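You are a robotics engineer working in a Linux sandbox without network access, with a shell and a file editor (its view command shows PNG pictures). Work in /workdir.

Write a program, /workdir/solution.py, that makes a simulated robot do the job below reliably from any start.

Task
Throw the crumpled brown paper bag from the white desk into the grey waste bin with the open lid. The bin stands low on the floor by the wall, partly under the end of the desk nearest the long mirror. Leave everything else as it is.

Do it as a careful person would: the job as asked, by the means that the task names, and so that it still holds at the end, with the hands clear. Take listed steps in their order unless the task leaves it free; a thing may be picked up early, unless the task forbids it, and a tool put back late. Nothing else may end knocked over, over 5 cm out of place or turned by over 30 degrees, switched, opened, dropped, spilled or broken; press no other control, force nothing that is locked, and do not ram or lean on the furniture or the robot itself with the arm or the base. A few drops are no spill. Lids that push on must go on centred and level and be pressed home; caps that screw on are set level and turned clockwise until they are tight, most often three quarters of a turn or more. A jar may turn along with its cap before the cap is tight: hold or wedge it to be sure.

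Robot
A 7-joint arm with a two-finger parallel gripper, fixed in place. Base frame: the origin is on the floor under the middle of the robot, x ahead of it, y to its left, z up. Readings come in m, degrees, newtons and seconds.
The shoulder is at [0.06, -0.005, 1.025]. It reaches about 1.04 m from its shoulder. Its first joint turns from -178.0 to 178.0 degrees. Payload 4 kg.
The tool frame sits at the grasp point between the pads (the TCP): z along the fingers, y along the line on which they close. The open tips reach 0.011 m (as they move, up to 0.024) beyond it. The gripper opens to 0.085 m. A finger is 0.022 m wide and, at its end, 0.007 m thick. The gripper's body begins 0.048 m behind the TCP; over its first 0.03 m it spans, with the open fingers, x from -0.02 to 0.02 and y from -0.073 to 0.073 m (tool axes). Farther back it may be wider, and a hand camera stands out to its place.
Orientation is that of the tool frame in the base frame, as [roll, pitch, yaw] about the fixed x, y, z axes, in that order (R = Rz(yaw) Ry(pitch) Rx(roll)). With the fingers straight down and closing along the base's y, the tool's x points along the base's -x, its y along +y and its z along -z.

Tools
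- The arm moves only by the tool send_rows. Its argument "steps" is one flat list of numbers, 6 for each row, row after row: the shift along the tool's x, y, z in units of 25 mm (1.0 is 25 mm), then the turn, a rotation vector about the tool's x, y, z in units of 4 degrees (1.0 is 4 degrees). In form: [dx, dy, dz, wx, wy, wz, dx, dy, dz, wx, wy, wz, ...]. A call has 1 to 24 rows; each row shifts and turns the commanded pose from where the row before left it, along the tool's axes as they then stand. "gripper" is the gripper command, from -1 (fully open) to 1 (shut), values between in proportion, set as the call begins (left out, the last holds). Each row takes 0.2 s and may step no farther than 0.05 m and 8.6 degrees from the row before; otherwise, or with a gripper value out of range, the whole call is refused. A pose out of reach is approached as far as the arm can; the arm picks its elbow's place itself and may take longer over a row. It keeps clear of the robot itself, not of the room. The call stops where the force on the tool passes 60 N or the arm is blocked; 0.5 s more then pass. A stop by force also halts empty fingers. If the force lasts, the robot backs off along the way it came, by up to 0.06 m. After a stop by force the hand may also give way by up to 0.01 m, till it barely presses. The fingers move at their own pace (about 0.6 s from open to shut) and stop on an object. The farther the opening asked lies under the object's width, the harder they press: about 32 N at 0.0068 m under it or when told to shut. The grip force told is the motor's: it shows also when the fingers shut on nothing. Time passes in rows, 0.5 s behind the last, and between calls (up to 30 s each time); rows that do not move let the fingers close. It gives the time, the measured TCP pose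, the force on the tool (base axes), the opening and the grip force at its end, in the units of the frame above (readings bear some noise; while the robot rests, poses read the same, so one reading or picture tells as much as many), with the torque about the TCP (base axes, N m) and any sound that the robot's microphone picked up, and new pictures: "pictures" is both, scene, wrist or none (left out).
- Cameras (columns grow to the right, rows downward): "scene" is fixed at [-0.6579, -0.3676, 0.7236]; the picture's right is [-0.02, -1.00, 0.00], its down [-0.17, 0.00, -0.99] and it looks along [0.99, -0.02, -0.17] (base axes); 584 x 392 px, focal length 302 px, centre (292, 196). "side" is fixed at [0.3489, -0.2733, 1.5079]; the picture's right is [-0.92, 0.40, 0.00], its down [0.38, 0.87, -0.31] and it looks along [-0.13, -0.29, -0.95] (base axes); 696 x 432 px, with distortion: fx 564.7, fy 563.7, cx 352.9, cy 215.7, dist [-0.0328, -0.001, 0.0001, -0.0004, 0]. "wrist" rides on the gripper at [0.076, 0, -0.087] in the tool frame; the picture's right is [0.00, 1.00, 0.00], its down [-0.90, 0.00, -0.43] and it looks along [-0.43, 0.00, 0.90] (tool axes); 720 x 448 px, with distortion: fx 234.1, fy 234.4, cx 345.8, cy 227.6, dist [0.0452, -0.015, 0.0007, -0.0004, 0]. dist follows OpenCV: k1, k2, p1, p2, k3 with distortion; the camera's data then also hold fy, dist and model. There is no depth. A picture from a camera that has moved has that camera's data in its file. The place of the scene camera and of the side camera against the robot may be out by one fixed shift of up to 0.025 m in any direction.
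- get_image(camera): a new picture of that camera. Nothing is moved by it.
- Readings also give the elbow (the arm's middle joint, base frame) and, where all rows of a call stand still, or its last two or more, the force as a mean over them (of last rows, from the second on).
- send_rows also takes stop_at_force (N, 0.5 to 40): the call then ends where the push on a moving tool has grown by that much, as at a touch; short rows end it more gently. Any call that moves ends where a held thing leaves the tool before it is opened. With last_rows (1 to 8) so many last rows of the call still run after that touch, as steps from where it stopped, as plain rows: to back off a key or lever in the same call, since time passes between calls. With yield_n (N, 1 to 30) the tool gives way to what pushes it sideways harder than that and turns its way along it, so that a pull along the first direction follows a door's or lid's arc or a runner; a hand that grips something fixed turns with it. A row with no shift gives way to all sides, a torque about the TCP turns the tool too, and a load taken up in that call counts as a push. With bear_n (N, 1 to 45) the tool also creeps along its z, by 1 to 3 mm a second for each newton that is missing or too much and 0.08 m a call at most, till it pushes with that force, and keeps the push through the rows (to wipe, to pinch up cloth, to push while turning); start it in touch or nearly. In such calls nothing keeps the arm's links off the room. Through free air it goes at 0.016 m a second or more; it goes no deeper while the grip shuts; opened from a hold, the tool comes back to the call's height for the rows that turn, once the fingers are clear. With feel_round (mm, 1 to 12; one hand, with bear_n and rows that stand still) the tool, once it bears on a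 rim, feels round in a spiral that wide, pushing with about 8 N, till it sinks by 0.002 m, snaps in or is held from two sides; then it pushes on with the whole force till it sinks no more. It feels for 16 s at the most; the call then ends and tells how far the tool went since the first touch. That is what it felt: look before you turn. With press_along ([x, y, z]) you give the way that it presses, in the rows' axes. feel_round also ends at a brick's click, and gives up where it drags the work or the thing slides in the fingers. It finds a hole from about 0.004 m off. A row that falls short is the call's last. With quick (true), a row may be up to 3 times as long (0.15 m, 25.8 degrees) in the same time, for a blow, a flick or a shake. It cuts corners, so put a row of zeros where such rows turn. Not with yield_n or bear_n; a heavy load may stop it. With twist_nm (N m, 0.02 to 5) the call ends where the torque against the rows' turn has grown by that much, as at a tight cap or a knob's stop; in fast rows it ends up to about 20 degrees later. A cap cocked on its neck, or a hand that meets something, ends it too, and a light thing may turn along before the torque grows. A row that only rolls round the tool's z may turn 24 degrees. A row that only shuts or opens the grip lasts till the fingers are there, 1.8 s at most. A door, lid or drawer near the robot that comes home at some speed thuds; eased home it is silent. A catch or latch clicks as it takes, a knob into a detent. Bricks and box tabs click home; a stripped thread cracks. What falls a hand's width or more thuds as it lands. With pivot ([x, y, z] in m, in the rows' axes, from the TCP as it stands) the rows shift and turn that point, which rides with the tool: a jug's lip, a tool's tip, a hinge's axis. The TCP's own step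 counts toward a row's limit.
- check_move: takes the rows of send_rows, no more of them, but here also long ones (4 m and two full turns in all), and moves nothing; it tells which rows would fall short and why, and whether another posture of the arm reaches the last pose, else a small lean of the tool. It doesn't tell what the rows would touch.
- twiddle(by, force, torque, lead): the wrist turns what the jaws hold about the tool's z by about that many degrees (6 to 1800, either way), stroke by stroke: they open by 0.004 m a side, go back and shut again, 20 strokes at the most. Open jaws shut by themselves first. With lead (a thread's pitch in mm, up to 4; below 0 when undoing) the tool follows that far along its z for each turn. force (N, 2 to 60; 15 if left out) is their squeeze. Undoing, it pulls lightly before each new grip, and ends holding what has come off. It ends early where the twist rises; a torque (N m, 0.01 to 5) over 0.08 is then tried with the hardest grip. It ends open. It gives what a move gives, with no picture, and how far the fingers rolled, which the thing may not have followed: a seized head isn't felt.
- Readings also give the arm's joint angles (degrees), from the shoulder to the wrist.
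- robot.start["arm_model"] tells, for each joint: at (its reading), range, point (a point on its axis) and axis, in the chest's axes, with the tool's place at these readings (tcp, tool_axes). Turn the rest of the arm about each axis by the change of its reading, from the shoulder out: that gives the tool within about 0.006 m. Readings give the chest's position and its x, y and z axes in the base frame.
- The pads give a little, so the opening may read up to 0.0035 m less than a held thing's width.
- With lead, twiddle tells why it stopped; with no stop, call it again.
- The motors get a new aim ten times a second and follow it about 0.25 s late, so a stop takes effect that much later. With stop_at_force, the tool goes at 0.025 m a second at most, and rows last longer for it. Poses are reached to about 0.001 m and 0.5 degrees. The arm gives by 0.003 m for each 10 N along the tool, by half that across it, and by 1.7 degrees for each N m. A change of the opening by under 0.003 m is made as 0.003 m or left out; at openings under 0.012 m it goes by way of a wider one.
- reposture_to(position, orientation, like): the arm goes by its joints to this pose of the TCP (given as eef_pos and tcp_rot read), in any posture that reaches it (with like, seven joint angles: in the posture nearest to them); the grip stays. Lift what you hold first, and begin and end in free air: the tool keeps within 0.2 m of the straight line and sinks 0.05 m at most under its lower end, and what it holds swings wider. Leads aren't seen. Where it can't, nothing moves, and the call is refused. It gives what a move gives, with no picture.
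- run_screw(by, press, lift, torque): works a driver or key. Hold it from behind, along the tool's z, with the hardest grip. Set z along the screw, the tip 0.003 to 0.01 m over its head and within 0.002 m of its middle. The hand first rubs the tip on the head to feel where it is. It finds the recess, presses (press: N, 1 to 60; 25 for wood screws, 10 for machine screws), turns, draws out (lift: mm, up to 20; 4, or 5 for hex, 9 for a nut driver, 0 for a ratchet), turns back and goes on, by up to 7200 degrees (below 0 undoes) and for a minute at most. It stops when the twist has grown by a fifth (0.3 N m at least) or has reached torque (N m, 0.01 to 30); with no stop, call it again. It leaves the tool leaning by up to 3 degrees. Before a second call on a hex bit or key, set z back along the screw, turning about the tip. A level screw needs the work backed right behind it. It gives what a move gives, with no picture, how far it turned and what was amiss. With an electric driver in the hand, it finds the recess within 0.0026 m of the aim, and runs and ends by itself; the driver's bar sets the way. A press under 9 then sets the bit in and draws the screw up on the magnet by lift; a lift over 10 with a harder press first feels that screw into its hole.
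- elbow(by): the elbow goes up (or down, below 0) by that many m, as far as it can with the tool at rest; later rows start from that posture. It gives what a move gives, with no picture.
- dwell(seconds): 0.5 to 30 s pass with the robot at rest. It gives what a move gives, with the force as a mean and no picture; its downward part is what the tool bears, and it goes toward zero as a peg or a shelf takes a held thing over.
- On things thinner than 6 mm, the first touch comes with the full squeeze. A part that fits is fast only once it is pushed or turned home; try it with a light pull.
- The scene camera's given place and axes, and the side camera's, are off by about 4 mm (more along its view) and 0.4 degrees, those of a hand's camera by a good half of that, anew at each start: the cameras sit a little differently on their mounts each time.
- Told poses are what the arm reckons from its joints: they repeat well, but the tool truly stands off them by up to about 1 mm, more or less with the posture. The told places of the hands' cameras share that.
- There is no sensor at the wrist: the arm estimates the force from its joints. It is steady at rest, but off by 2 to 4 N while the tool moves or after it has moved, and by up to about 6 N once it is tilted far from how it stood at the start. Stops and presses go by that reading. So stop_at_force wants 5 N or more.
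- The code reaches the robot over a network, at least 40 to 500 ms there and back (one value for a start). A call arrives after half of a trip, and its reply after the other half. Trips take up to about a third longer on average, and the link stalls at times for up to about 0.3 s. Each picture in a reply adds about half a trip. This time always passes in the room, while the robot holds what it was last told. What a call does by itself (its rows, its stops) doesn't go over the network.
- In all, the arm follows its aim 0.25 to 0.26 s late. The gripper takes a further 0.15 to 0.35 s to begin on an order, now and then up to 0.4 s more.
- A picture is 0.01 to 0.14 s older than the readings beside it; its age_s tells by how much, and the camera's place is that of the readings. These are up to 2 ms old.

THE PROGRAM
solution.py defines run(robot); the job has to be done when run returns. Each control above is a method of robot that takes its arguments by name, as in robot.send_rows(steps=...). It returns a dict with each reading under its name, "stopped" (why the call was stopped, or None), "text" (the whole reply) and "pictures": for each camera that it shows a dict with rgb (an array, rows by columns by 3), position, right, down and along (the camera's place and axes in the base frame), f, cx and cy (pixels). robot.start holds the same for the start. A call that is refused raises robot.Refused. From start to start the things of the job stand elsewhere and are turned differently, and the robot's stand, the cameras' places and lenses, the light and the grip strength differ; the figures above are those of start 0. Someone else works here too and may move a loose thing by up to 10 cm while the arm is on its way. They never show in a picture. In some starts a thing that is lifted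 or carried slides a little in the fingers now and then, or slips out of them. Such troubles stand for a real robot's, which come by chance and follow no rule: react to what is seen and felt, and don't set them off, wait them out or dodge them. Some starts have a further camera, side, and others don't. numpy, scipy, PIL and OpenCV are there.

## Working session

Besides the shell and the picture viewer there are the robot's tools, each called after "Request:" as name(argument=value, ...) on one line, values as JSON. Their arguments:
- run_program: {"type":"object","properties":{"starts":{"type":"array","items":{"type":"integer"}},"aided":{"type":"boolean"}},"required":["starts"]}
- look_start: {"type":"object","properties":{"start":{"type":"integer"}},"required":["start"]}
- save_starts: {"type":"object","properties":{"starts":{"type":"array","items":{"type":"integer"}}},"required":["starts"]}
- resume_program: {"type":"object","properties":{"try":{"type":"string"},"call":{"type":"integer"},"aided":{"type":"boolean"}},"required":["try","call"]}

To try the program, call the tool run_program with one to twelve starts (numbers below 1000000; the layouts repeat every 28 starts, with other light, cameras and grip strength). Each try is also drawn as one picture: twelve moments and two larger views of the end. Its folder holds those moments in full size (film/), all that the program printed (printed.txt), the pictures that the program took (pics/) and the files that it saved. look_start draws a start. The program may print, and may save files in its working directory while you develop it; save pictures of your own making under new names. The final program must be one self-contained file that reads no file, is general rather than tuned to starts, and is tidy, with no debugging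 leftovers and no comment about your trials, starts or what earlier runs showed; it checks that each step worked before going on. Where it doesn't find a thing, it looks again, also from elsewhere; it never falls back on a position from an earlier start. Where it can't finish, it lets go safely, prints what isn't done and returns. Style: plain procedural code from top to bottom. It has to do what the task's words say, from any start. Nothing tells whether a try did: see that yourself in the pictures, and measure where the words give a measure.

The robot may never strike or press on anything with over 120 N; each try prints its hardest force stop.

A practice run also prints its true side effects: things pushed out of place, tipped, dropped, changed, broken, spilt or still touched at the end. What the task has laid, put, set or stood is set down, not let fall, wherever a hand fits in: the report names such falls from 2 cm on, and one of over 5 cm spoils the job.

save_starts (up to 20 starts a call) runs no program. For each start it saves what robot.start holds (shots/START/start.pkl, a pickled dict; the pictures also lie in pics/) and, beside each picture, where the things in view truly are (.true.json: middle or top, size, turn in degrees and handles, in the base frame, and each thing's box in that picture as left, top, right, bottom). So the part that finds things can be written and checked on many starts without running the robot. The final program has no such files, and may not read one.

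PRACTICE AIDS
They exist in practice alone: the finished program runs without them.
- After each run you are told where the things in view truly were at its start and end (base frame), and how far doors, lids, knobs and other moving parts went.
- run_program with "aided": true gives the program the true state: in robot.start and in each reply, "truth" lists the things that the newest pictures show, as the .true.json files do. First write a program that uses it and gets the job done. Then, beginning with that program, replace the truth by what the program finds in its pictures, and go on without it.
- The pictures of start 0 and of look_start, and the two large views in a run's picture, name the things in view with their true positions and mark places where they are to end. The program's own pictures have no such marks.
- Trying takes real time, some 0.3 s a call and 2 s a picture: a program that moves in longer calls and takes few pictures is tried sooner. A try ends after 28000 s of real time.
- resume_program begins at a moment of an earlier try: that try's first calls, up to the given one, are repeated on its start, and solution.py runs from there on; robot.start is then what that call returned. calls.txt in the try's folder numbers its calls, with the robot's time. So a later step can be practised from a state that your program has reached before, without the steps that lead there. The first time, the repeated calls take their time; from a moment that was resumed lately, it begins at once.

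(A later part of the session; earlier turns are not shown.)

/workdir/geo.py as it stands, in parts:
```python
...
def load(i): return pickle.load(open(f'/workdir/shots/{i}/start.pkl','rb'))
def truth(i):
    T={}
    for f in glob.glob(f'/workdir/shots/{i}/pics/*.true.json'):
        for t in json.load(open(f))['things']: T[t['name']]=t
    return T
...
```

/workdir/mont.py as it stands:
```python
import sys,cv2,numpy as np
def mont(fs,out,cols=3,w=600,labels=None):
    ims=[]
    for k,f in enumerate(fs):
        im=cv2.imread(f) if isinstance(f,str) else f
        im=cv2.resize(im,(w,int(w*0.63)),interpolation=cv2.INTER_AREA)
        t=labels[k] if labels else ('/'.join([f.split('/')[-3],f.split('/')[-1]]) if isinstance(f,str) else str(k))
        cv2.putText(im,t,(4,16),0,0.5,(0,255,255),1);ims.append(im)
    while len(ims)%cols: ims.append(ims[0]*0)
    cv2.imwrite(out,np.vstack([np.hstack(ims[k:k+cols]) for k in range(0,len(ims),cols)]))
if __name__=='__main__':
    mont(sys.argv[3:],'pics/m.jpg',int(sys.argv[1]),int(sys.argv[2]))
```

```bash
cd /workdir; cat > head.py <<'E'
"""Throw the crumpled paper bag from the white desk into the waste bin under the desk's end.

Places are reckoned in a desk frame that is found anew in the pictures: its origin is on the floor
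under the desk's free corner, x runs along the desk's end toward the wall, y points out from that
end, z is up. The desk top covers x > 0, y < 0.
"""
import cv2
import numpy as np
from scipy.spatial.transform import Rotation

# Sizes of the things (m).
DESK_HEIGHT = 0.75
DESK_FREE_DEPTH = 0.34      # from the desk's front edge to the shelf on it
BAG_HALF_HEIGHT = 0.036
RIM_HEIGHT = 0.365
MOUTH = (0.193, 0.165)      # the bin's opening: from button to hinge, and across
RIM_WIDTH = 0.016

# The arm (m).
SHOULDER = np.array([0.06, 0.0, 1.025])
WRIST_TO_TCP = 0.31
EASY_REACH = 0.70           # shoulder to wrist, with the elbow still bent


E
cat > vision.py <<'E'
# ---------------------------------------------------------------- geometry

def about_z(degrees):
    return Rotation.from_euler("z", degrees, degrees=True).as_matrix()


def to_base(frame, points):
    """Points of a level frame (x, y, yaw in degrees) in the base frame."""
    return np.asarray(points, float) @ about_z(frame[2]).T + [frame[0], frame[1], 0.0]


def to_frame(frame, points):
    return (np.asarray(points, float) - [frame[0], frame[1], 0.0]) @ about_z(frame[2])


def wrap(angle, period):
    return (angle + period / 2) % period - period / 2


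def project(picture, points):
    """Pixel columns and rows of base-frame points, and which of them lie in the picture."""
    axes = np.array([picture["right"], picture["down"], picture["along"]], float)
    local = (points - np.asarray(picture["position"])) @ axes.T
    depth = np.maximum(local[..., 2], 1e-3)
    x, y = np.clip(local[..., 0] / depth, -2, 2), np.clip(local[..., 1] / depth, -2, 2)
    k1, k2, p1, p2, k3 = picture.get("dist", np.zeros(5))
    r2 = x * x + y * y
    gain = 1 + r2 * (k1 + r2 * (k2 + r2 * k3))
    col = picture["cx"] + picture["f"] * (x * gain + 2 * p1 * x * y + p2 * (r2 + 2 * x * x))
    row = picture["cy"] + picture.get("fy", picture["f"]) * (y * gain + p1 * (r2 + 2 * y * y) + 2 * p2 * x * y)
    height, width = picture["rgb"].shape[:2]
    seen = (local[..., 2] > 1e-3) & (r2 < 3.5) & (col >= 0) & (col <= width - 1) & (row >= 0) & (row <= height - 1)
    return col.astype(np.float32), row.astype(np.float32), seen


def plan_view(picture, frame, xs, ys, z):
    """The picture laid on the level plane at height z (rows: xs, columns: ys), and where it is valid."""
    points = np.stack(np.broadcast_arrays(xs[:, None], ys[None, :], z), axis=-1)
    col, row, seen = project(picture, to_base(frame, points))
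    if "hidden" in picture:
        seen &= cv2.remap(picture["hidden"], col, row, cv2.INTER_NEAREST) == 0
    return cv2.remap(picture["rgb"].astype(np.float32), col, row, cv2.INTER_LINEAR), seen


def disc(radius):
    return cv2.getStructuringElement(cv2.MORPH_ELLIPSE, (2 * radius + 1, 2 * radius + 1))


def window_sum(image, rows, cols):
    """For each pixel, the sum over the given range of row and column offsets."""
    pad = max(np.abs(rows + cols)) + 1
    total = cv2.integral(np.pad(image.astype(np.float32), pad), sdepth=cv2.CV_64F)
    height, width = image.shape
    corners = [total[pad + r:pad + r + height, pad + c:pad + c + width] for r in rows for c in cols]
    return corners[0] - corners[1] - corners[2] + corners[3]


# ---------------------------------------------------------------- finding the desk

def desk_corner_scores(picture, frame, span, cell):
    """How well each point of the frame suits a white corner with darker floor beyond both edges."""
    ticks = np.arange(-span, span, cell)
    view, seen = plan_view(picture, frame, ticks, ticks, DESK_HEIGHT)
    white = view.min(axis=2)
    gap, length, start = round(0.012 / cell), round(0.3 / cell), round(0.015 / cell)
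    edges = []
    for axis, inward in ((1, gap), (0, -gap)):
        inner, outer = np.roll(white, inward, axis), np.roll(white, -inward, axis)
        valid = np.roll(seen, inward, axis) & np.roll(seen, -inward, axis)
        edges.append(np.clip((inner - 1.3 * outer - 30) / 80, -0.3, 1) * valid)
    end = window_sum(edges[0], (start, length), (0, 1))
    front = window_sum(edges[1], (0, 1), (-length, -start))
    beyond = window_sum(edges[0].clip(0), (-length // 3, -gap), (0, 1))
    beyond += window_sum(edges[1].clip(0), (0, 1), (gap, length // 3))
    score = (np.sqrt(end.clip(0) * front.clip(0)) - beyond) / (length - start)
    return ticks, cv2.blur(score, (2 * gap - 1, 2 * gap - 1))


def find_desk(picture, guess=None):
    """The desk frame and a score from 0 to 1."""
    place = picture["position"] if guess is None else guess
    stages = [(0.9, 0.012, np.arange(0, 360, 4.0)), (0.4, 0.004, np.arange(-4, 4.1, 0.5))]
    frame = (place[0], place[1], 0.0 if guess is None else guess[2])
    for span, cell, turns in stages:
        found = []
        for turn in turns:
            trial = (frame[0], frame[1], frame[2] + turn)
            ticks, score = desk_corner_scores(picture, trial, span, cell)
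            i, j = np.unravel_index(score.argmax(), score.shape)
            x, y, _ = to_base(trial, [ticks[i], ticks[j], 0.0])
            found.append((score[i, j], (x, y, wrap(trial[2], 360))))
        best, frame = max(found)
    return frame, best
E
cat > test_desk.py <<'E'
exec(open('head.py').read()+open('vision.py').read())
import geo,os,time
def tdesk(i):
    T=geo.truth(i);th=T['grey waste bin']['yaw']+90
    c=np.array(T['crumpled paper bag']['centre'])+about_z(th)@[-0.135,0.158,0]
    return np.array([c[0],c[1],th])
if __name__=='__main__':
  for i in sorted(int(x) for x in os.listdir('shots')):
    s=geo.load(i);t=tdesk(i);o=f'{i:5d}'
    for cam in ('wrist','side'):
        if cam in s['pictures']:
            t0=time.time();f,sc=find_desk(s['pictures'][cam]);e=np.array(f)-t
            o+=f'  {cam} {sc:.2f} err {e[0]*1e3:6.0f} {e[1]*1e3:6.0f} {e[2]:6.1f} ({time.time()-t0:.1f}s)'
    print(o,s['eef_pos'],flush=True)
E
python3 test_desk.py
```

```text
    0  wrist 0.26 err    485    730  170.0 (0.8s)  side 0.91 err     -4     -4    1.0 (0.8s) [0.3529, -0.13, 0.992]
    1  wrist 0.69 err      0     -3   -2.0 (0.7s)  side 0.98 err     -3    -20    0.0 (0.7s) [0.0682, -0.4545, 1.0017]
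    2  wrist 0.17 err     98    658  176.0 (0.7s)  side 0.98 err    -10    -14    0.5 (0.8s) [0.3639, -0.0964, 1.017]
    3  wrist 0.15 err     29    681 -161.0 (0.7s)  side 0.87 err      5      5   -0.5 (0.7s) [0.3611, -0.1056, 0.9723]
    4  wrist 0.50 err     -2     -6   -1.5 (0.6s)  side 0.94 err     -1     -2   -0.5 (0.7s) [0.0564, -0.5134, 0.9396]
    5  wrist 0.69 err     -1     -8    0.5 (0.5s)  side 0.90 err      2      5   -1.5 (0.5s) [0.2526, -0.3554, 0.9964]
    6  wrist 0.73 err     -9    -11    0.5 (0.5s)  side 0.92 err     -4    -22    0.0 (0.5s) [0.069, -0.4543, 0.9441]
    7  wrist 0.98 err      0     -9    0.0 (0.5s)  side 0.76 err     -1    -22   -0.5 (0.5s) [0.2817, -0.3807, 1.0189]
    8  wrist 0.75 err      6     -5    0.0 (0.5s)  side 0.90 err     26     -8    0.0 (0.5s) [0.5004, -0.0765, 0.9904]
    9  wrist 0.28 err    435    653  163.5 (0.5s)  side 0.98 err     -2     -2    0.5 (0.6s) [0.3828, -0.2547, 0.9454]
   10  wrist 0.88 err     -8    -12    0.0 (0.5s)  side 0.99 err      4    -17    1.0 (0.5s) [0.011, -0.4356, 1.0294]
   11  wrist 0.39 err    354    734   69.0 (0.5s)  side 0.91 err     12     -4    0.0 (0.5s) [0.3245, -0.1903, 0.9918]
   12  wrist 0.84 err      2     -3    0.0 (0.5s)  side 0.98 err     -8     -4    0.5 (0.5s) [0.4053, -0.3182, 1.0276]
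   13  wrist 0.44 err      3   -309   -8.0 (0.5s)  side 0.95 err     13     -6    0.0 (0.5s) [-0.0411, -0.4578, 0.9935]
   14  wrist 0.59 err     -4     -1   -2.0 (0.5s)  side 0.94 err    -12    -20    0.5 (0.5s) [-0.0563, -0.4609, 1.0304]
   15  wrist 0.69 err     -2      1   -1.5 (0.5s)  side 0.87 err      6     -1    1.0 (0.5s) [-0.0129, -0.4594, 1.0258]
   16  wrist 0.49 err      5   -300  -11.0 (0.5s)  side 0.95 err      7    -22    1.0 (0.5s) [0.0448, -0.461, 0.9352]
   17  wrist 0.96 err     -1     -4    0.5 (0.5s)  side 0.92 err     -5      5    0.0 (0.5s) [0.0535, -0.419, 1.0068]
   18  wrist 0.93 err      1     -8   -0.5 (0.6s)  side 0.96 err      4      1    0.0 (0.5s) [0.2083, -0.5016, 0.9375]
   19  wrist 0.53 err     18   -251   -9.0 (0.5s)  side 0.98 err     -1     -2    0.5 (0.6s) [0.0378, -0.4591, 0.9597]
   20  wrist 0.79 err      4     -3   -0.5 (0.5s)  side 0.94 err     -4    -17   -0.5 (0.5s) [0.3322, -0.3334, 1.0022]
   21  wrist 0.93 err     -1     -6    0.0 (0.6s)  side 0.94 err     -8    -13    0.0 (0.5s) [0.2159, -0.4065, 1.0138]
   22  wrist 0.96 err      2    -11    0.5 (0.5s)  side 0.57 err   -142   -182  107.5 (0.5s) [0.2732, -0.4269, 0.9725]
   23  wrist 0.59 err     -2     -7    0.0 (0.5s)  side 0.93 err     -7    -15   -0.5 (0.5s) [0.328, -0.1846, 1.0384]
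   24  wrist 0.19 err    353     -2  -87.5 (0.5s)  side 0.70 err      7    -29    0.0 (0.5s) [0.3703, -0.0698, 0.9733]
   25  wrist 0.29 err      8      4   -4.0 (0.5s)  side 0.94 err     14    -23    0.5 (0.5s) [0.4313, -0.1895, 0.987]
   26  wrist 0.51 err      8     -4   -0.5 (0.5s)  side 0.93 err     -4     -5    0.5 (0.5s) [-0.0947, -0.4744, 1.0001]
   27  wrist 0.10 err    226    462  140.0 (0.5s)  side 0.97 err     -8    -14    0.5 (0.5s) [0.3323, -0.1612, 0.9203]
   28  wrist 0.90 err     -1     -8    0.0 (0.5s)  side 0.97 err      6     -0    0.0 (0.5s) [0.3255, -0.3248, 1.0371]
   29  wrist 0.17 err    103    662  175.5 (0.5s)  side 0.97 err      8      4   -0.5 (0.5s) [0.3669, -0.0805, 1.0215]
   30  wrist 0.94 err      1     -3   -0.5 (0.4s)  side 0.96 err     -2    -24    0.5 (0.4s) [0.3202, -0.4345, 0.9336]
   31  wrist 0.91 err     -0     -9    0.0 (0.4s)  side 0.97 err      9     -7    0.0 (0.4s) [0.1727, -0.4259, 0.9612]
   32  wrist 0.62 err      2     -1   -2.0 (0.4s)  side 0.90 err      3     -3   -0.5 (0.4s) [0.3488, -0.3394, 0.9345]
   36  wrist 0.33 err     -0      6   -4.5 (0.4s)  side 0.88 err     -4    -19    1.0 (0.4s) [0.4785, 0.0263, 0.9934]
   38  wrist 0.97 err      5     -8    0.5 (0.4s)  side 0.96 err     13    -12    0.5 (0.5s) [0.3101, -0.3887, 1.0187]
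   41  wrist 0.41 err     -1     -6   -2.0 (0.5s)  side 0.80 err      9    -14    0.0 (0.5s) [-0.0075, -0.4815, 0.993]
   44  wrist 0.74 err     -5    -11    1.0 (0.5s)  side 0.97 err     -3     -3    0.0 (0.5s) [0.0858, -0.4518, 0.951]
   52  wrist 0.56 err    -10     -8    0.5 (0.5s)  side 0.91 err    -12     -6    0.5 (0.5s) [-0.0059, -0.46, 0.9978]
   54  wrist 0.91 err     -2     -7    0.5 (0.5s)  side 0.88 err     -3     -4    0.0 (0.5s) [0.3076, -0.3859, 1.038]
   55  wrist 0.98 err      2     -8    0.0 (0.5s)  side 0.87 err      4    -19    0.0 (0.4s) [0.2368, -0.4235, 1.0011]
   58  wrist 0.42 err    453    598  173.5 (0.5s)  side 0.97 err     12    -23    0.5 (0.5s) [0.4325, -0.1857, 0.9564]
   60  wrist 0.77 err      6     -8    0.5 (0.5s)  side 0.56 err     -2    -24    0.5 (0.5s) [0.3298, -0.3205, 0.9944]
   64  wrist 0.54 err     -5     -4    1.0 (0.5s)  side 0.92 err     -1     -9   -0.5 (0.5s) [0.4359, 0.2693, 0.9428]
   69  wrist 0.93 err     -1     -3   -1.0 (0.4s)  side 0.80 err    -12    -19    0.5 (0.4s) [0.1357, -0.4672, 1.0284]
   80  wrist 0.28 err      4     -6    1.5 (0.5s)  side 0.83 err     -1    -12    0.0 (0.5s) [0.4361, -0.2157, 0.9741]
   92  wrist 0.39 err     -0     -9    1.0 (0.4s)  side 0.79 err     -5     -0    0.0 (0.7s) [0.4143, -0.3517, 0.964]
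 1000  wrist 0.37 err     -5    -19    2.5 (0.7s)  side 0.89 err     -3    -24    0.5 (0.7s) [0.3269, -0.4346, 0.9617]
 1001  wrist 0.75 err      2     -2   -0.5 (0.5s)  side 0.95 err     -4    -11    0.0 (0.5s) [0.3901, -0.2998, 0.996]
```

```bash
cd /workdir; cat >> vision.py <<'E'


def tool_pose(reading):
    return np.array(reading["eef_pos"], float), Rotation.from_euler("xyz", reading["tcp_rot"], degrees=True).as_matrix()


def wrist_picture(reading):
    """The wrist picture, with a mask of what the gripper hides."""
    picture = dict(reading["pictures"]["wrist"])
    tcp, axes = tool_pose(reading)
    half = reading["opening"] / 2
    tip = 0.028 - 0.3 * half
    outline = [(0, -0.043), (half - 0.012, -0.043), (half - 0.007, tip), (half + 0.014, tip),
               (half + 0.016, -0.018), (half + 0.036, -0.028), (0.082, -0.06), (0.082, -0.085), (0, -0.085)]
    picture["hidden"] = np.zeros(picture["rgb"].shape[:2], np.uint8)
    for side in (-1, 1):
        col, row, _ = project(picture, tcp + np.array([(0.013, side * y, z) for y, z in outline]) @ axes.T)
        cv2.fillPoly(picture["hidden"], [np.c_[col, row].astype(np.int32)], 1)
    return picture


def mouth_scores(picture, frame, span, cell):
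    """How well each point of the frame suits the middle of a dark opening within a light rim."""
    ticks = np.arange(-span, span, cell)
    view, seen = plan_view(picture, frame, ticks, ticks, RIM_HEIGHT)
    light = np.log(view.mean(axis=2) + 8)
    gap, deep = max(1, round(0.006 / cell)), round(0.03 / cell)
    half = [round(size / 2 / cell) for size in MOUTH]
    sides, shares = [], []
    for axis in (0, 1):
        reach = half[1 - axis] - round(0.015 / cell)
        for sign in (-1, 1):
            rim, near, far = (np.roll(light, sign * k, axis) for k in (-gap, gap, deep))
            valid = np.logical_and.reduce([np.roll(seen, sign * k, axis) for k in (-gap, gap, deep)])
            step = (np.tanh((rim - near) / 0.5) + np.tanh((rim - far) / 0.5)) / 2
            window = [(sign * half[axis], sign * half[axis] + 1), (-reach, reach + 1)][::1 - 2 * axis]
            sides.append(window_sum((step - 0.2) * valid, *window) / (2 * reach + 1))
            shares.append(window_sum(valid, *window) / (2 * reach + 1))
    return ticks, np.mean(sides, axis=0), np.mean(shares, axis=0)


def find_bin(picture, guess, span, swing):
    stages = [(span + 0.15, 0.007, np.arange(-swing, swing + 1, 5.0)), (0.16, 0.002, np.arange(-5, 5.1, 1.0))]
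    frame = guess
    for span, cell, turns in stages:
        found = []
        for turn in turns:
            trial = (frame[0], frame[1], frame[2] + turn)
            ticks, score, share = mouth_scores(picture, trial, span, cell)
            i, j = np.unravel_index(score.argmax(), score.shape)
            x, y, _ = to_base(trial, [ticks[i], ticks[j], 0.0])
            found.append((score[i, j], share[i, j], (x, y, wrap(trial[2], 360))))
        best, share, frame = max(found)
    return frame, best, share
E
cat > test_bin.py <<'E'
exec(open('test_desk.py').read().split("if __name__")[0])
import mont
ims=[]
for i in sorted(int(x) for x in os.listdir('shots')):
    s=geo.load(i);t=tdesk(i);w=geo.truth(i)['grey waste bin'];p=wrist_picture(s)
    t0=time.time();f,sc,sh=find_bin(p,(*p['position'][:2],0),0.7,90);e=np.array(f)-[*w['top'][:2],w['yaw']+90]
    o=f'{i:5d} bin {sc:.2f} {sh:.2f} err {e[0]*1e3:6.0f} {e[1]*1e3:6.0f} {e[2]:6.1f} ({time.time()-t0:.1f}s)'
    f,sc=find_desk(p);e=np.array(f)-t
    o+=f'  desk {sc:.2f} err {e[0]*1e3:6.0f} {e[1]*1e3:6.0f} {e[2]:6.1f}'
    print(o,flush=True)
    if i in (13,27,64,36,92,1000):
        im=p['rgb'][...,::-1].copy();im[...,2][p['hidden']>0]=120;ims.append(im)
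mont.mont(ims,'pics/m.jpg',3,500)
E
python3 test_bin.py
```

```text
    0 bin 0.69 1.00 err     -1      7    1.0 (0.7s)  desk 0.26 err    340    768   60.0
    1 bin 0.61 1.00 err     -5     -3   -1.0 (0.5s)  desk 0.60 err     -3     -6   -1.5
    2 bin 0.66 1.00 err    -13     -4    1.0 (0.5s)  desk 0.17 err     98    658  176.0
    3 bin 0.62 1.00 err      3      7    0.0 (0.8s)  desk 0.15 err     29    681 -161.0
    4 bin 0.57 1.00 err     -7     -4    0.0 (0.6s)  desk 0.32 err     -7    -10    0.5
    5 bin 0.69 1.00 err     -6      1    0.0 (0.6s)  desk 0.71 err     -1     -8    0.5
    6 bin 0.57 1.00 err    -14     -3    1.0 (0.5s)  desk 0.56 err     -9    -11    0.5
    7 bin 0.61 1.00 err      1     -1    0.0 (0.5s)  desk 0.88 err      0     -9    0.5
    8 bin 0.60 1.00 err     -4     -4    1.0 (0.5s)  desk 0.65 err      6     -5    0.0
    9 bin 0.66 1.00 err     -6      1    1.0 (0.6s)  desk 0.30 err    335    691   68.0
   10 bin 0.64 1.00 err    -13     -5    0.0 (0.5s)  desk 0.75 err     -8    -12    0.0
   11 bin 0.61 1.00 err     -3     -2    1.0 (0.5s)  desk 0.34 err    352    731   69.0
   12 bin 0.65 1.00 err     -3      4    1.0 (0.5s)  desk 0.83 err      2     -3   -0.5
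   13 bin 0.57 1.00 err     -0     -5   -1.0 (0.5s)  desk 0.26 err     -5     -5    0.5
   14 bin 0.65 1.00 err   -749    738   93.0 (0.5s)  desk 0.49 err     -4     -1   -2.5
   15 bin 0.54 1.00 err     -8      2    0.0 (0.5s)  desk 0.54 err     -2      1   -2.5
   16 bin 0.54 1.00 err    -12     -0    1.0 (0.5s)  desk 0.31 err    -10     -4    0.0
   17 bin 0.59 1.00 err     -1      5   -1.0 (0.5s)  desk 0.96 err     -1     -4    0.5
   18 bin 0.39 0.96 err   -295   -753  -83.0 (0.5s)  desk 0.94 err      1     -8   -0.5
   19 bin 0.59 1.00 err    -16     -1    0.0 (0.5s)  desk 0.26 err      6      3   -5.5
   20 bin 0.69 1.00 err     -3     -2    1.0 (0.5s)  desk 0.79 err      4     -3   -0.5
   21 bin 0.64 1.00 err     -3     -2    0.0 (0.9s)  desk 0.93 err     -1     -6    0.0
   22 bin 0.63 1.00 err     -1     -3    0.0 (0.8s)  desk 0.96 err      2    -11    0.5
   23 bin 0.68 1.00 err     -6      1    0.0 (0.8s)  desk 0.59 err     -2     -7    0.0
   24 bin 0.70 1.00 err     -2     -4    1.0 (0.8s)  desk 0.22 err    357     -6  -89.0
   25 bin 0.72 1.00 err     -7     -3    1.0 (0.6s)  desk 0.29 err      8      4   -4.0
   26 bin 0.61 1.00 err     -5     -1    0.0 (0.5s)  desk 0.33 err      1     -8    2.5
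   27 bin 0.70 1.00 err     -8     -1    1.0 (0.5s)  desk 0.25 err    325    712   65.5
   28 bin 0.67 1.00 err     -3     -2    2.0 (0.5s)  desk 0.87 err      0     -7    0.0
   29 bin 0.60 1.00 err     -1      9   -1.0 (0.5s)  desk 0.17 err    103    662  175.5
   30 bin 0.56 1.00 err     -6      3   -1.0 (0.5s)  desk 0.94 err      1     -3   -0.5
   31 bin 0.59 1.00 err     -6     -3    0.0 (0.9s)  desk 0.83 err     -0     -9   -0.5
   32 bin 0.68 1.00 err     -7      3    0.0 (0.8s)  desk 0.56 err     -3     -2    0.0
   36 bin 0.61 1.00 err     -5     -3   -1.0 (0.8s)  desk 0.31 err     -0      0   -2.0
   38 bin 0.65 1.00 err      2      1    0.0 (0.7s)  desk 0.95 err      5     -6    0.0
   41 bin 0.61 1.00 err     -3     -4    0.0 (0.8s)  desk 0.32 err     -1     -6   -2.0
   44 bin 0.58 1.00 err    -12     -2    0.0 (0.8s)  desk 0.50 err     -5    -11    0.5
   52 bin 0.52 1.00 err   -674    752  -88.0 (0.8s)  desk 0.45 err     -6     -4   -1.5
   54 bin 0.65 1.00 err     -9      5    1.0 (0.8s)  desk 0.90 err     -2     -7    0.5
   55 bin 0.63 1.00 err     -4     -2   -1.0 (0.7s)  desk 0.98 err      2     -8    0.0
   58 bin 0.68 1.00 err      0      0    0.0 (0.5s)  desk 0.31 err    343    726   67.5
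   60 bin 0.69 1.00 err      2      0    1.0 (0.5s)  desk 0.69 err      6     -9    1.0
   64 bin 0.65 0.98 err    -10     -1    2.0 (0.5s)  desk 0.47 err     -5     -4    1.0
   69 bin 0.49 1.00 err    -10      1    0.0 (0.5s)  desk 0.93 err     -1     -3   -1.0
   80 bin 0.73 1.00 err     -3      8    0.0 (0.8s)  desk 0.28 err      4     -6    1.5
   92 bin 0.54 0.95 err    -14     -8    0.0 (0.8s)  desk 0.25 err     -0     -4    0.5
 1000 bin 0.65 1.00 err     -4     -8    2.0 (0.7s)  desk 0.37 err     -5    -19    2.5
 1001 bin 0.71 1.00 err     -0     -0    0.0 (0.8s)  desk 0.73 err      2     -2   -0.5
```

View /workdir/pics/m.jpg

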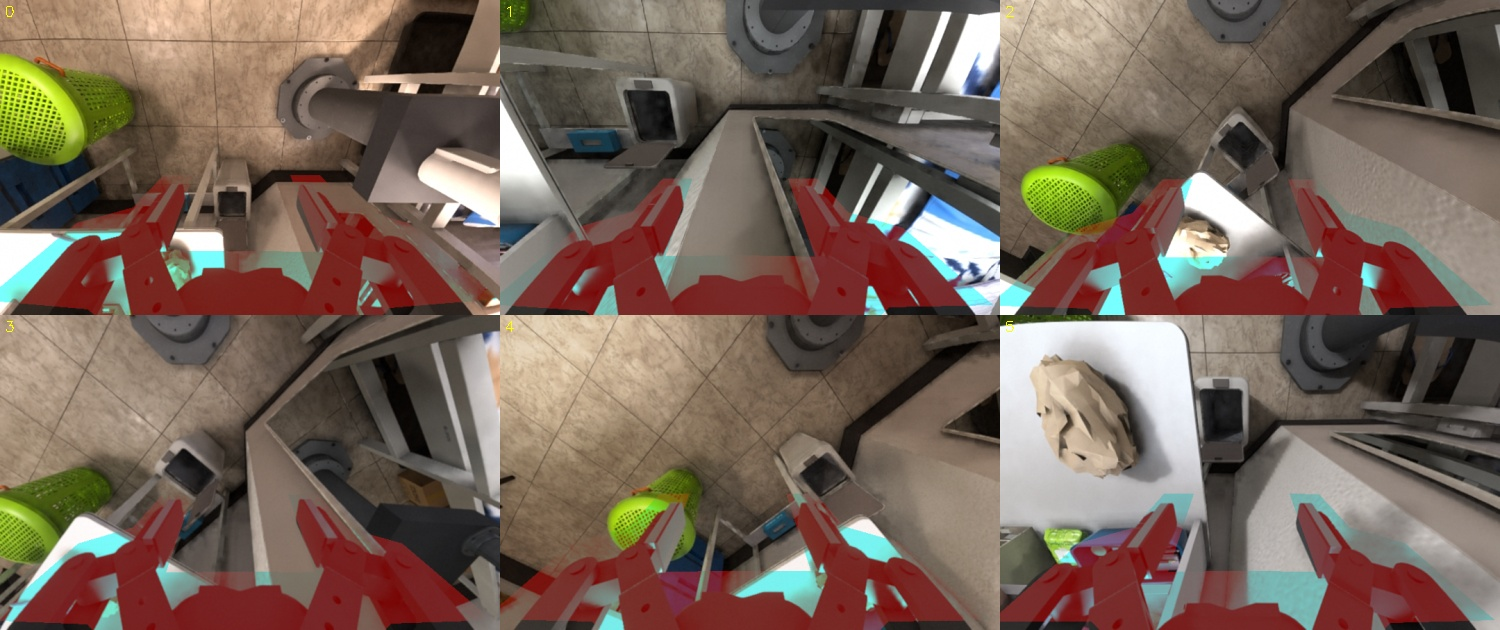

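```bash
cd /workdir; cat > head.py <<'E'
"""Throw the crumpled paper bag from the white desk into the waste bin under the desk's end.

Places are reckoned in a desk frame that is found in the pictures: its origin is on the floor under
the desk's free corner, x runs along the desk's end toward the wall, y points out from that end and
z is up, so the desk top covers x > 0, y < 0. A level frame is written (x, y, yaw in degrees).
"""
import cv2
import numpy as np
from scipy.spatial.transform import Rotation

# Sizes of the things (m).
DESK_HEIGHT = 0.75
DESK_FREE_DEPTH = 0.345     # from the desk's front edge to the shelf that stands on it
BAG_HALF_HEIGHT = 0.035
RIM_HEIGHT = 0.365
MOUTH = (0.193, 0.165)      # the bin's opening: from button to hinge, and across

# The arm (m).
SHOULDER = np.array([0.06, 0.0, 1.025])
WRIST_TO_TCP = 0.31
EASY_REACH = 0.69           # from shoulder to wrist, with the elbow still bent

LANE = 0.075                # how far from the desk's end the hand goes up and down (m)
STILL = [0.0] * 6


E
cat > vision.py <<'E'
# ---------------------------------------------------------------- geometry

def about_z(degrees):
    return Rotation.from_euler("z", degrees, degrees=True).as_matrix()


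def to_base(frame, points):
    return np.asarray(points, float) @ about_z(frame[2]).T + [frame[0], frame[1], 0.0]


def to_frame(frame, points):
    return (np.asarray(points, float) - [frame[0], frame[1], 0.0]) @ about_z(frame[2])


def wrap(angle, period):
    return (angle + period / 2) % period - period / 2


def tool_pose(reading):
    axes = Rotation.from_euler("xyz", reading["tcp_rot"], degrees=True).as_matrix()
    return np.array(reading["eef_pos"], float), axes


def tool_axes(yaw, lean=0.0, toward=0.0):
    """Fingers down and camera behind, as seen along yaw; then the wrist leans toward a bearing."""
    tilt = Rotation.from_rotvec(about_z(toward)[:, 1] * np.radians(lean)).as_matrix()
    return tilt @ about_z(yaw) @ np.diag([-1.0, 1.0, -1.0])


# ---------------------------------------------------------------- pictures

def project(picture, points):
    """Pixel columns and rows of base-frame points, and which of them lie in the picture."""
    axes = np.array([picture["right"], picture["down"], picture["along"]], float)
    local = (points - np.asarray(picture["position"])) @ axes.T
    depth = np.maximum(local[..., 2], 1e-3)
    x, y = np.clip(local[..., 0] / depth, -2, 2), np.clip(local[..., 1] / depth, -2, 2)
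    k1, k2, p1, p2, k3 = picture.get("dist", np.zeros(5))
    r2 = x * x + y * y
    gain = 1 + r2 * (k1 + r2 * (k2 + r2 * k3))
    col = picture["cx"] + picture["f"] * (x * gain + 2 * p1 * x * y + p2 * (r2 + 2 * x * x))
    row = picture["cy"] + picture.get("fy", picture["f"]) * (y * gain + p1 * (r2 + 2 * y * y) + 2 * p2 * x * y)
    height, width = picture["rgb"].shape[:2]
    inside = (col >= 0) & (col <= width - 1) & (row >= 0) & (row <= height - 1)
    return col.astype(np.float32), row.astype(np.float32), inside & (depth > 1e-3) & (r2 < 3.5)


def outline_mask(picture, points):
    col, row, _ = project(picture, points)
    mask = np.zeros(picture["rgb"].shape[:2], np.uint8)
    return cv2.fillPoly(mask, [np.c_[col, row].astype(np.int32)], 1) > 0


def wrist_picture(reading):
    """The wrist picture, with a mask of what the gripper hides."""
    picture = dict(reading["pictures"]["wrist"])
    tcp, axes = tool_pose(reading)
    half = reading["opening"] / 2
    tip = 0.028 - 0.3 * half
    finger = [(half - 0.012, -0.046), (half - 0.007, tip), (half + 0.014, tip), (half + 0.015, -0.02),
              (half + 0.035, -0.03), (0.082, -0.06), (0.082, -0.095)]
    outline = finger + [(-y, z) for y, z in reversed(finger)]
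    picture["hidden"] = outline_mask(picture, tcp + np.array([(0.013, y, z) for y, z in outline]) @ axes.T)
    return picture


def plan_view(picture, frame, xs, ys, z):
    """The picture laid on the level plane at height z (rows: xs, columns: ys), and where it is valid."""
    points = np.stack(np.broadcast_arrays(xs[:, None], ys[None, :], z), axis=-1)
    col, row, seen = project(picture, to_base(frame, points))
    if "hidden" in picture:
        seen &= cv2.remap(picture["hidden"].astype(np.uint8), col, row, cv2.INTER_NEAREST) == 0
    return cv2.remap(picture["rgb"].astype(np.float32), col, row, cv2.INTER_LINEAR), seen


def warmth(rgb):
    """How much redder than blue a colour is: about 0 for white and grey, about 0.17 for brown paper."""
    rgb = np.asarray(rgb, np.float32)
    return (rgb[..., 0] - rgb[..., 2]) / (rgb.sum(axis=-1) + 10)


def disc(radius):
    return cv2.getStructuringElement(cv2.MORPH_ELLIPSE, (2 * radius + 1, 2 * radius + 1))


def window_sum(image, rows, cols):
    """For each pixel, the sum over the given ranges of row and column offsets."""
    pad = max(np.abs(rows + cols)) + 1
    total = cv2.integral(np.pad(image.astype(np.float32), pad), sdepth=cv2.CV_64F)
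    height, width = image.shape
    corners = [total[pad + r:pad + r + height, pad + c:pad + c + width] for r in rows for c in cols]
    return corners[0] - corners[1] - corners[2] + corners[3]


def best_frame(scores, picture, guess, span, cell, turns):
    """The level frame near the guess that a scoring function likes best, and its score."""
    ticks = np.arange(-span, span, cell)
    found = []
    for turn in turns:
        trial = (guess[0], guess[1], guess[2] + turn)
        score = scores(picture, trial, ticks, cell)
        i, j = np.unravel_index(score.argmax(), score.shape)
        x, y, _ = to_base(trial, [ticks[i], ticks[j], 0.0])
        found.append((float(score[i, j]), (x, y, wrap(trial[2], 360))))
    score, frame = max(found)
    return frame, score


# ---------------------------------------------------------------- finding the desk and the bin

def corner_scores(picture, frame, ticks, cell):
    """How well each point suits the white desk's corner, with darker floor beyond both edges (up to 1)."""
    view, seen = plan_view(picture, frame, ticks, ticks, DESK_HEIGHT)
    white = view.min(axis=2)
    gap, length, start = round(0.012 / cell), round(0.3 / cell), round(0.015 / cell)
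    edges = []
    for axis, inward in ((1, gap), (0, -gap)):
        inner, outer = np.roll(white, inward, axis), np.roll(white, -inward, axis)
        valid = np.roll(seen, inward, axis) & np.roll(seen, -inward, axis)
        edges.append(np.clip((inner - 1.3 * outer - 30) / 80, -0.3, 1) * valid)
    along = window_sum(edges[0], (start, length), (0, 1)) + window_sum(edges[1], (0, 1), (-length, -start))
    beyond = window_sum(edges[0].clip(0), (-length // 3, -gap), (0, 1))
    beyond += window_sum(edges[1].clip(0), (0, 1), (gap, length // 3))
    return cv2.blur((along / 2 - beyond) / (length - start), (2 * gap - 1, 2 * gap - 1))


def mouth_scores(picture, frame, ticks, cell):
    """How well each point suits the middle of the bin's dark opening within its light rim (up to 0.8)."""
    view, seen = plan_view(picture, frame, ticks, ticks, RIM_HEIGHT)
    light = np.log(view.mean(axis=2) + 8)
    gap, deep = max(1, round(0.006 / cell)), round(0.03 / cell)
    half = [round(size / 2 / cell) for size in MOUTH]
    sides = []
    for axis in (0, 1):
        reach = half[1 - axis] - round(0.015 / cell)
        for sign in (-1, 1):
            shifts = [-sign * gap, sign * gap, sign * deep]
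            rim, near, far = (np.roll(light, shift, axis) for shift in shifts)
            valid = np.all([np.roll(seen, shift, axis) for shift in shifts], axis=0)
            step = (np.tanh(2 * (rim - near)) + np.tanh(2 * (rim - far))) / 2
            across, along = (sign * half[axis], sign * half[axis] + 1), (-reach, reach + 1)
            window = (across, along) if axis == 0 else (along, across)
            sides.append(window_sum((step - 0.2) * valid, *window) / (2 * reach + 1))
    return np.mean(sides, axis=0)


def corner_and_mouth_scores(picture, frame, ticks, cell):
    """The corner's score plus that of the best opening along the desk's end."""
    strip = np.ones((round(0.3 / cell), round(0.1 / cell)), np.uint8)
    mouth = cv2.dilate(mouth_scores(picture, frame, ticks, cell), strip, anchor=(round(0.03 / cell), 0))
    return corner_scores(picture, frame, ticks, cell) + mouth


def spot_desk(picture):
    """A rough desk frame from any view that shows the desk's end and the bin."""
    below = (picture["position"][0], picture["position"][1], 0.0)
    return best_frame(corner_and_mouth_scores, picture, below, 0.9, 0.008, np.arange(0, 360, 4))


def find_desk(picture, guess):
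    rough, _ = best_frame(corner_scores, picture, guess, 0.55, 0.008, np.arange(-15, 16, 3))
    return best_frame(corner_scores, picture, rough, 0.35, 0.003, np.arange(-3, 3.1, 0.5))


def find_bin(picture, guess, radius, swing):
    rough, _ = best_frame(mouth_scores, picture, guess, radius + 0.13, 0.006, np.arange(-swing, swing + 1, 5))
    return best_frame(mouth_scores, picture, rough, 0.14, 0.002, np.arange(-4, 5))


# ---------------------------------------------------------------- finding the bag

def find_bag(picture, desk):
    """The frame of the bag on the desk (its middle and long axis), or None."""
    cell, height = 0.002, DESK_HEIGHT + BAG_HALF_HEIGHT
    xs, ys = np.arange(-0.1, DESK_FREE_DEPTH + 0.05, cell), np.arange(-0.6, 0.1, cell)
    view, seen = plan_view(picture, desk, xs, ys, DESK_HEIGHT)
    top = (xs[:, None] > 0.006) & (xs[:, None] < DESK_FREE_DEPTH) & (ys[None, :] < -0.006) & seen
    if top.sum() < 2000:
        return None
    warm = warmth(cv2.GaussianBlur(view, (0, 0), 0.8))
    unclipped = top & (view.max(axis=2) < 250)
    plain = np.percentile(warm[unclipped], 35) if unclipped.sum() > 0.3 * top.sum() else np.median(warm[top])
    bright = view[..., 0] > 0.65 * np.median(view[..., 0][top])
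    paper = seen & ((top & (warm > plain + 0.055)) | (bright & (warm > plain + 0.09)))
    paper = cv2.morphologyEx(paper.astype(np.uint8), cv2.MORPH_OPEN, disc(2))
    paper = cv2.morphologyEx(paper, cv2.MORPH_CLOSE, disc(4))
    count, labels = cv2.connectedComponents(paper)
    if count < 2:
        return None
    label = 1 + np.bincount(labels[top], minlength=count)[1:].argmax()
    hull = cv2.convexHull(np.argwhere(labels == label).astype(np.int32))
    shape = cv2.moments(hull)

    # The outline lies on the desk top: shrink it toward the camera, up to the bag's middle.
    camera = to_frame(desk, picture["position"])
    shrink = (camera[2] - height) / (camera[2] - DESK_HEIGHT)
    if not 0.005 < shape["m00"] * (cell * shrink) ** 2 < 0.03:
        return None
    shadow = np.array([xs[0], ys[0]]) + cell * np.array([shape["m10"], shape["m01"]]) / shape["m00"]
    slope = (shadow - camera[:2]) / (camera[2] - DESK_HEIGHT)
    middle = camera[:2] + (shadow - camera[:2]) * shrink
    spread = np.array([[shape["mu20"], shape["mu11"]], [shape["mu11"], shape["mu02"]]]) / shape["m00"]
    spread = spread * (cell * shrink) ** 2 - np.outer(slope, slope) * BAG_HALF_HEIGHT ** 2 / 4
    turn = np.degrees(np.arctan2(2 * spread[0, 1], spread[0, 0] - spread[1, 1])) / 2
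    x, y, _ = to_base(desk, [*middle, 0.0])
    return x, y, desk[2] + turn
E
cat > test_desk.py <<'E'
exec(open('head.py').read()+open('vision.py').read())
import geo,os,time
def tdesk(i):
    T=geo.truth(i);th=T['grey waste bin']['yaw']+90
    c=np.array(T['crumpled paper bag']['centre'])+about_z(th)@[-0.135,0.155,0]
    return np.array([c[0],c[1],th])
if __name__=='__main__':
  for i in sorted(int(x) for x in os.listdir('shots')):
    s=geo.load(i);t=tdesk(i);o=f'{i:5d}'
    p=wrist_picture(s);t0=time.time();f,sc=spot_desk(p);e=np.array(f)-t
    o+=f' {sc:.2f} err {e[0]*1e3:5.0f} {e[1]*1e3:5.0f} {e[2]:5.1f} ({time.time()-t0:.1f}s)'
    # best wrong hypothesis
    ticks=np.arange(-.9,.9,.008);w=0
    for th in range(0,360,4):
        fr=(*p['position'][:2],th);S=corner_and_mouth_scores(p,fr,ticks,.008)
        if abs(wrap(th-t[2],360))<20:
            c=to_frame(fr,[t[0],t[1],0]);S[(ticks[:,None]-c[0])**2+(ticks[None]-c[1])**2<0.15**2]=0
        if S.max()>w: w=S.max();wt=th
    o+=f' wrong {w:.2f} at {wt}'
    f,sc=spot_desk(s['pictures']['side']);e=np.array(f)-t
    o+=f' | side {sc:.2f} err {e[0]*1e3:5.0f} {e[1]*1e3:5.0f} {e[2]:5.1f}'
    b=find_bag(p,t)
    if b: o+=' bag %5.0f %5.0f %5.1f'%(*((np.array(b[:2])-geo.truth(i)['crumpled paper bag']['centre'][:2])*1e3),b[2]-t[2])
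    print(o,flush=True)
E
python3 test_desk.py
```

```text
    0 1.13 err   -10     4   0.0 (1.9s) wrong 0.95 at 4 | side 1.62 err    -4     3   0.0
    1 1.28 err    -4    -4   0.0 (1.4s) wrong 0.75 at 0 | side 1.69 err    -3   -17   0.0 bag     8    32  -8.4
    2 1.14 err    -5    -4   0.0 (1.8s) wrong 0.92 at 0 | side 1.66 err   -14   -15   0.0
    3 0.95 err   -36     4   0.0 (1.5s) wrong 0.61 at 4 | side 1.60 err     5     4   0.0
    4 1.06 err    -7    -3   0.0 (2.3s) wrong 0.58 at 180 | side 1.61 err    -9     5   0.0
    5 1.43 err    -0     2   0.0 (1.6s) wrong 0.66 at 340 | side 1.51 err    -2     4   0.0 bag    -4     2  -7.1
    6 1.27 err    -9   -12   0.0 (1.6s) wrong 0.75 at 272 | side 1.64 err    -8   -17   0.0
    7 1.49 err     4    -2   0.0 (1.5s) wrong 0.77 at 340 | side 1.52 err    -4   -24   0.0 bag   -16     4  17.9
    8 1.23 err     7     0  -1.0 (2.2s) wrong 0.66 at 24 | side 1.55 err    23    -3  -1.0 bag   -19    -4  15.2
    9 1.16 err   -14    -2   0.0 (1.4s) wrong 0.85 at 268 | side 1.69 err    -2     5   0.0
   10 1.46 err    -8    -9   0.0 (1.4s) wrong 0.64 at 8 | side 1.67 err     4   -10   0.0
   11 1.13 err     4    -2   0.0 (1.9s) wrong 0.81 at 68 | side 1.63 err    12    -5   0.0
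   12 1.51 err    -2    -0   0.0 (2.8s) wrong 0.66 at 72 | side 1.20 err    -4     4   0.0 bag    -4     6  -2.3
   13 0.95 err    -6     1   0.0 (1.9s) wrong 0.56 at 4 | side 1.19 err    15    -4   0.0
   14 1.21 err    -0     6  -4.0 (1.5s) wrong 0.69 at 92 | side 1.64 err   -16   -13   0.0 bag   -26    18  -5.8
   15 1.15 err    -8     1   0.0 (1.5s) wrong 0.73 at 0 | side 1.61 err    10    10   0.0 bag   -15    20 -13.4
   16 1.00 err   -18    -4   0.0 (1.5s) wrong 0.65 at 0 | side 1.65 err     7   -15   0.0
   17 1.53 err    -5     3   0.0 (1.6s) wrong 0.72 at 8 | side 1.16 err    -9     8   0.0
   18 1.20 err    -3    -1   0.0 (1.2s) wrong 0.59 at 92 | side 1.67 err     4     8   0.0 bag   -54   -14 -53.0
   19 0.99 err    -2     6  -4.0 (1.3s) wrong 0.60 at 356 | side 1.70 err    -1     5   0.0
   20 1.48 err     8    -2   0.0 (1.2s) wrong 0.75 at 8 | side 1.62 err    -4   -18   0.0 bag    -5    10  -5.3
   21 1.60 err    -1    -3   0.0 (1.2s) wrong 0.72 at 0 | side 1.61 err    -8   -10   0.0 bag   -29    -6 -31.9
   22 1.62 err    -2    -8   0.0 (1.2s) wrong 0.81 at 272 | side 0.81 err  -137  -175 108.0 bag    -7     1  -8.5
   23 1.38 err    -6    -4   0.0 (1.4s) wrong 1.01 at 272 | side 1.66 err   -11   -16   0.0 bag    -6    31   2.8
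   24 1.09 err    20    -6   0.0 (1.3s) wrong 0.71 at 8 | side 1.39 err     3   -30   0.0
   25 1.23 err     1    -3   0.0 (1.3s) wrong 0.80 at 272 | side 1.67 err    14   -20   0.0
   26 1.10 err     5     3   0.0 (1.2s) wrong 0.75 at 4 | side 1.67 err    -4     2   0.0
   27 0.95 err   -16    -5   0.0 (1.3s) wrong 0.88 at 4 | side 1.69 err    -8    -7   0.0
   28 1.58 err     3    -1   0.0 (1.3s) wrong 0.92 at 0 | side 1.18 err     2    -1   0.0 bag    -1    -3  -6.5
   29 1.10 err     2    12   0.0 (1.3s) wrong 0.88 at 0 | side 1.67 err     8     8   0.0
   30 1.50 err     1    -0   0.0 (1.4s) wrong 0.78 at 0 | side 1.47 err    -2   -17   0.0 bag   -10    -1  -7.6
   31 1.49 err    -0    -6   0.0 (1.3s) wrong 0.69 at 272 | side 1.66 err     9    -8   0.0
   32 1.23 err    -3     2   0.0 (1.5s) wrong 0.73 at 340 | side 1.52 err    -1    -4   0.0 bag    -2     6 -15.0
   36 1.15 err    -2    -3  -1.0 (1.6s) wrong 0.69 at 48 | side 1.59 err    -9   -14  -1.0 bag   -31    10  10.8
   38 1.62 err     5    -1   0.0 (1.5s) wrong 0.74 at 268 | side 1.59 err     9    -9   0.0 bag     1    -1  -0.1
   41 1.04 err    -5    -7   0.0 (1.6s) wrong 0.63 at 340 | side 1.56 err     5   -10   0.0
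   44 1.18 err    -1     0   0.0 (1.7s) wrong 0.72 at 4 | side 1.49 err    -3    -0   0.0 bag   -51    23  45.1
   52 1.09 err    -6    -1   0.0 (1.6s) wrong 0.71 at 4 | side 1.57 err   -12    -7   0.0 bag   -63    11  63.3
   54 1.49 err    -2     4   0.0 (1.5s) wrong 0.76 at 4 | side 1.45 err    -3     3   0.0 bag    -7     2  -2.1
   55 1.63 err     2    -5   0.0 (1.5s) wrong 0.70 at 340 | side 1.41 err     4   -16   0.0 bag    -4    -2  -7.8
   58 1.16 err    -6     0   0.0 (1.5s) wrong 0.93 at 0 | side 1.65 err    12   -16   0.0
   60 1.36 err     2    -5   0.0 (1.6s) wrong 0.69 at 340 | side 1.24 err     2   -24   0.0 bag     1    -0  -8.3
   64 1.27 err   -10     7  -1.0 (1.5s) wrong 0.76 at 48 | side 1.56 err    -3   -13  -1.0
   69 1.45 err    -1     0   0.0 (1.6s) wrong 0.59 at 272 | side 1.56 err   -16   -12   0.0
   80 1.16 err     4     2   0.0 (1.6s) wrong 0.68 at 160 | side 1.59 err    -4   -14   0.0 bag    13    41 -21.7
   92 0.97 err    -3     4  -1.0 (1.5s) wrong 0.53 at 48 | side 1.40 err   -13   -10   3.0
 1000 1.17 err     3    -8   0.0 (1.5s) wrong 0.83 at 268 | side 1.52 err    -3   -25   0.0 bag    -3   -12  -1.9
 1001 1.44 err    -2     1   0.0 (1.6s) wrong 0.93 at 4 | side 1.65 err    -8    -8   0.0 bag    -2     3  -6.4
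```

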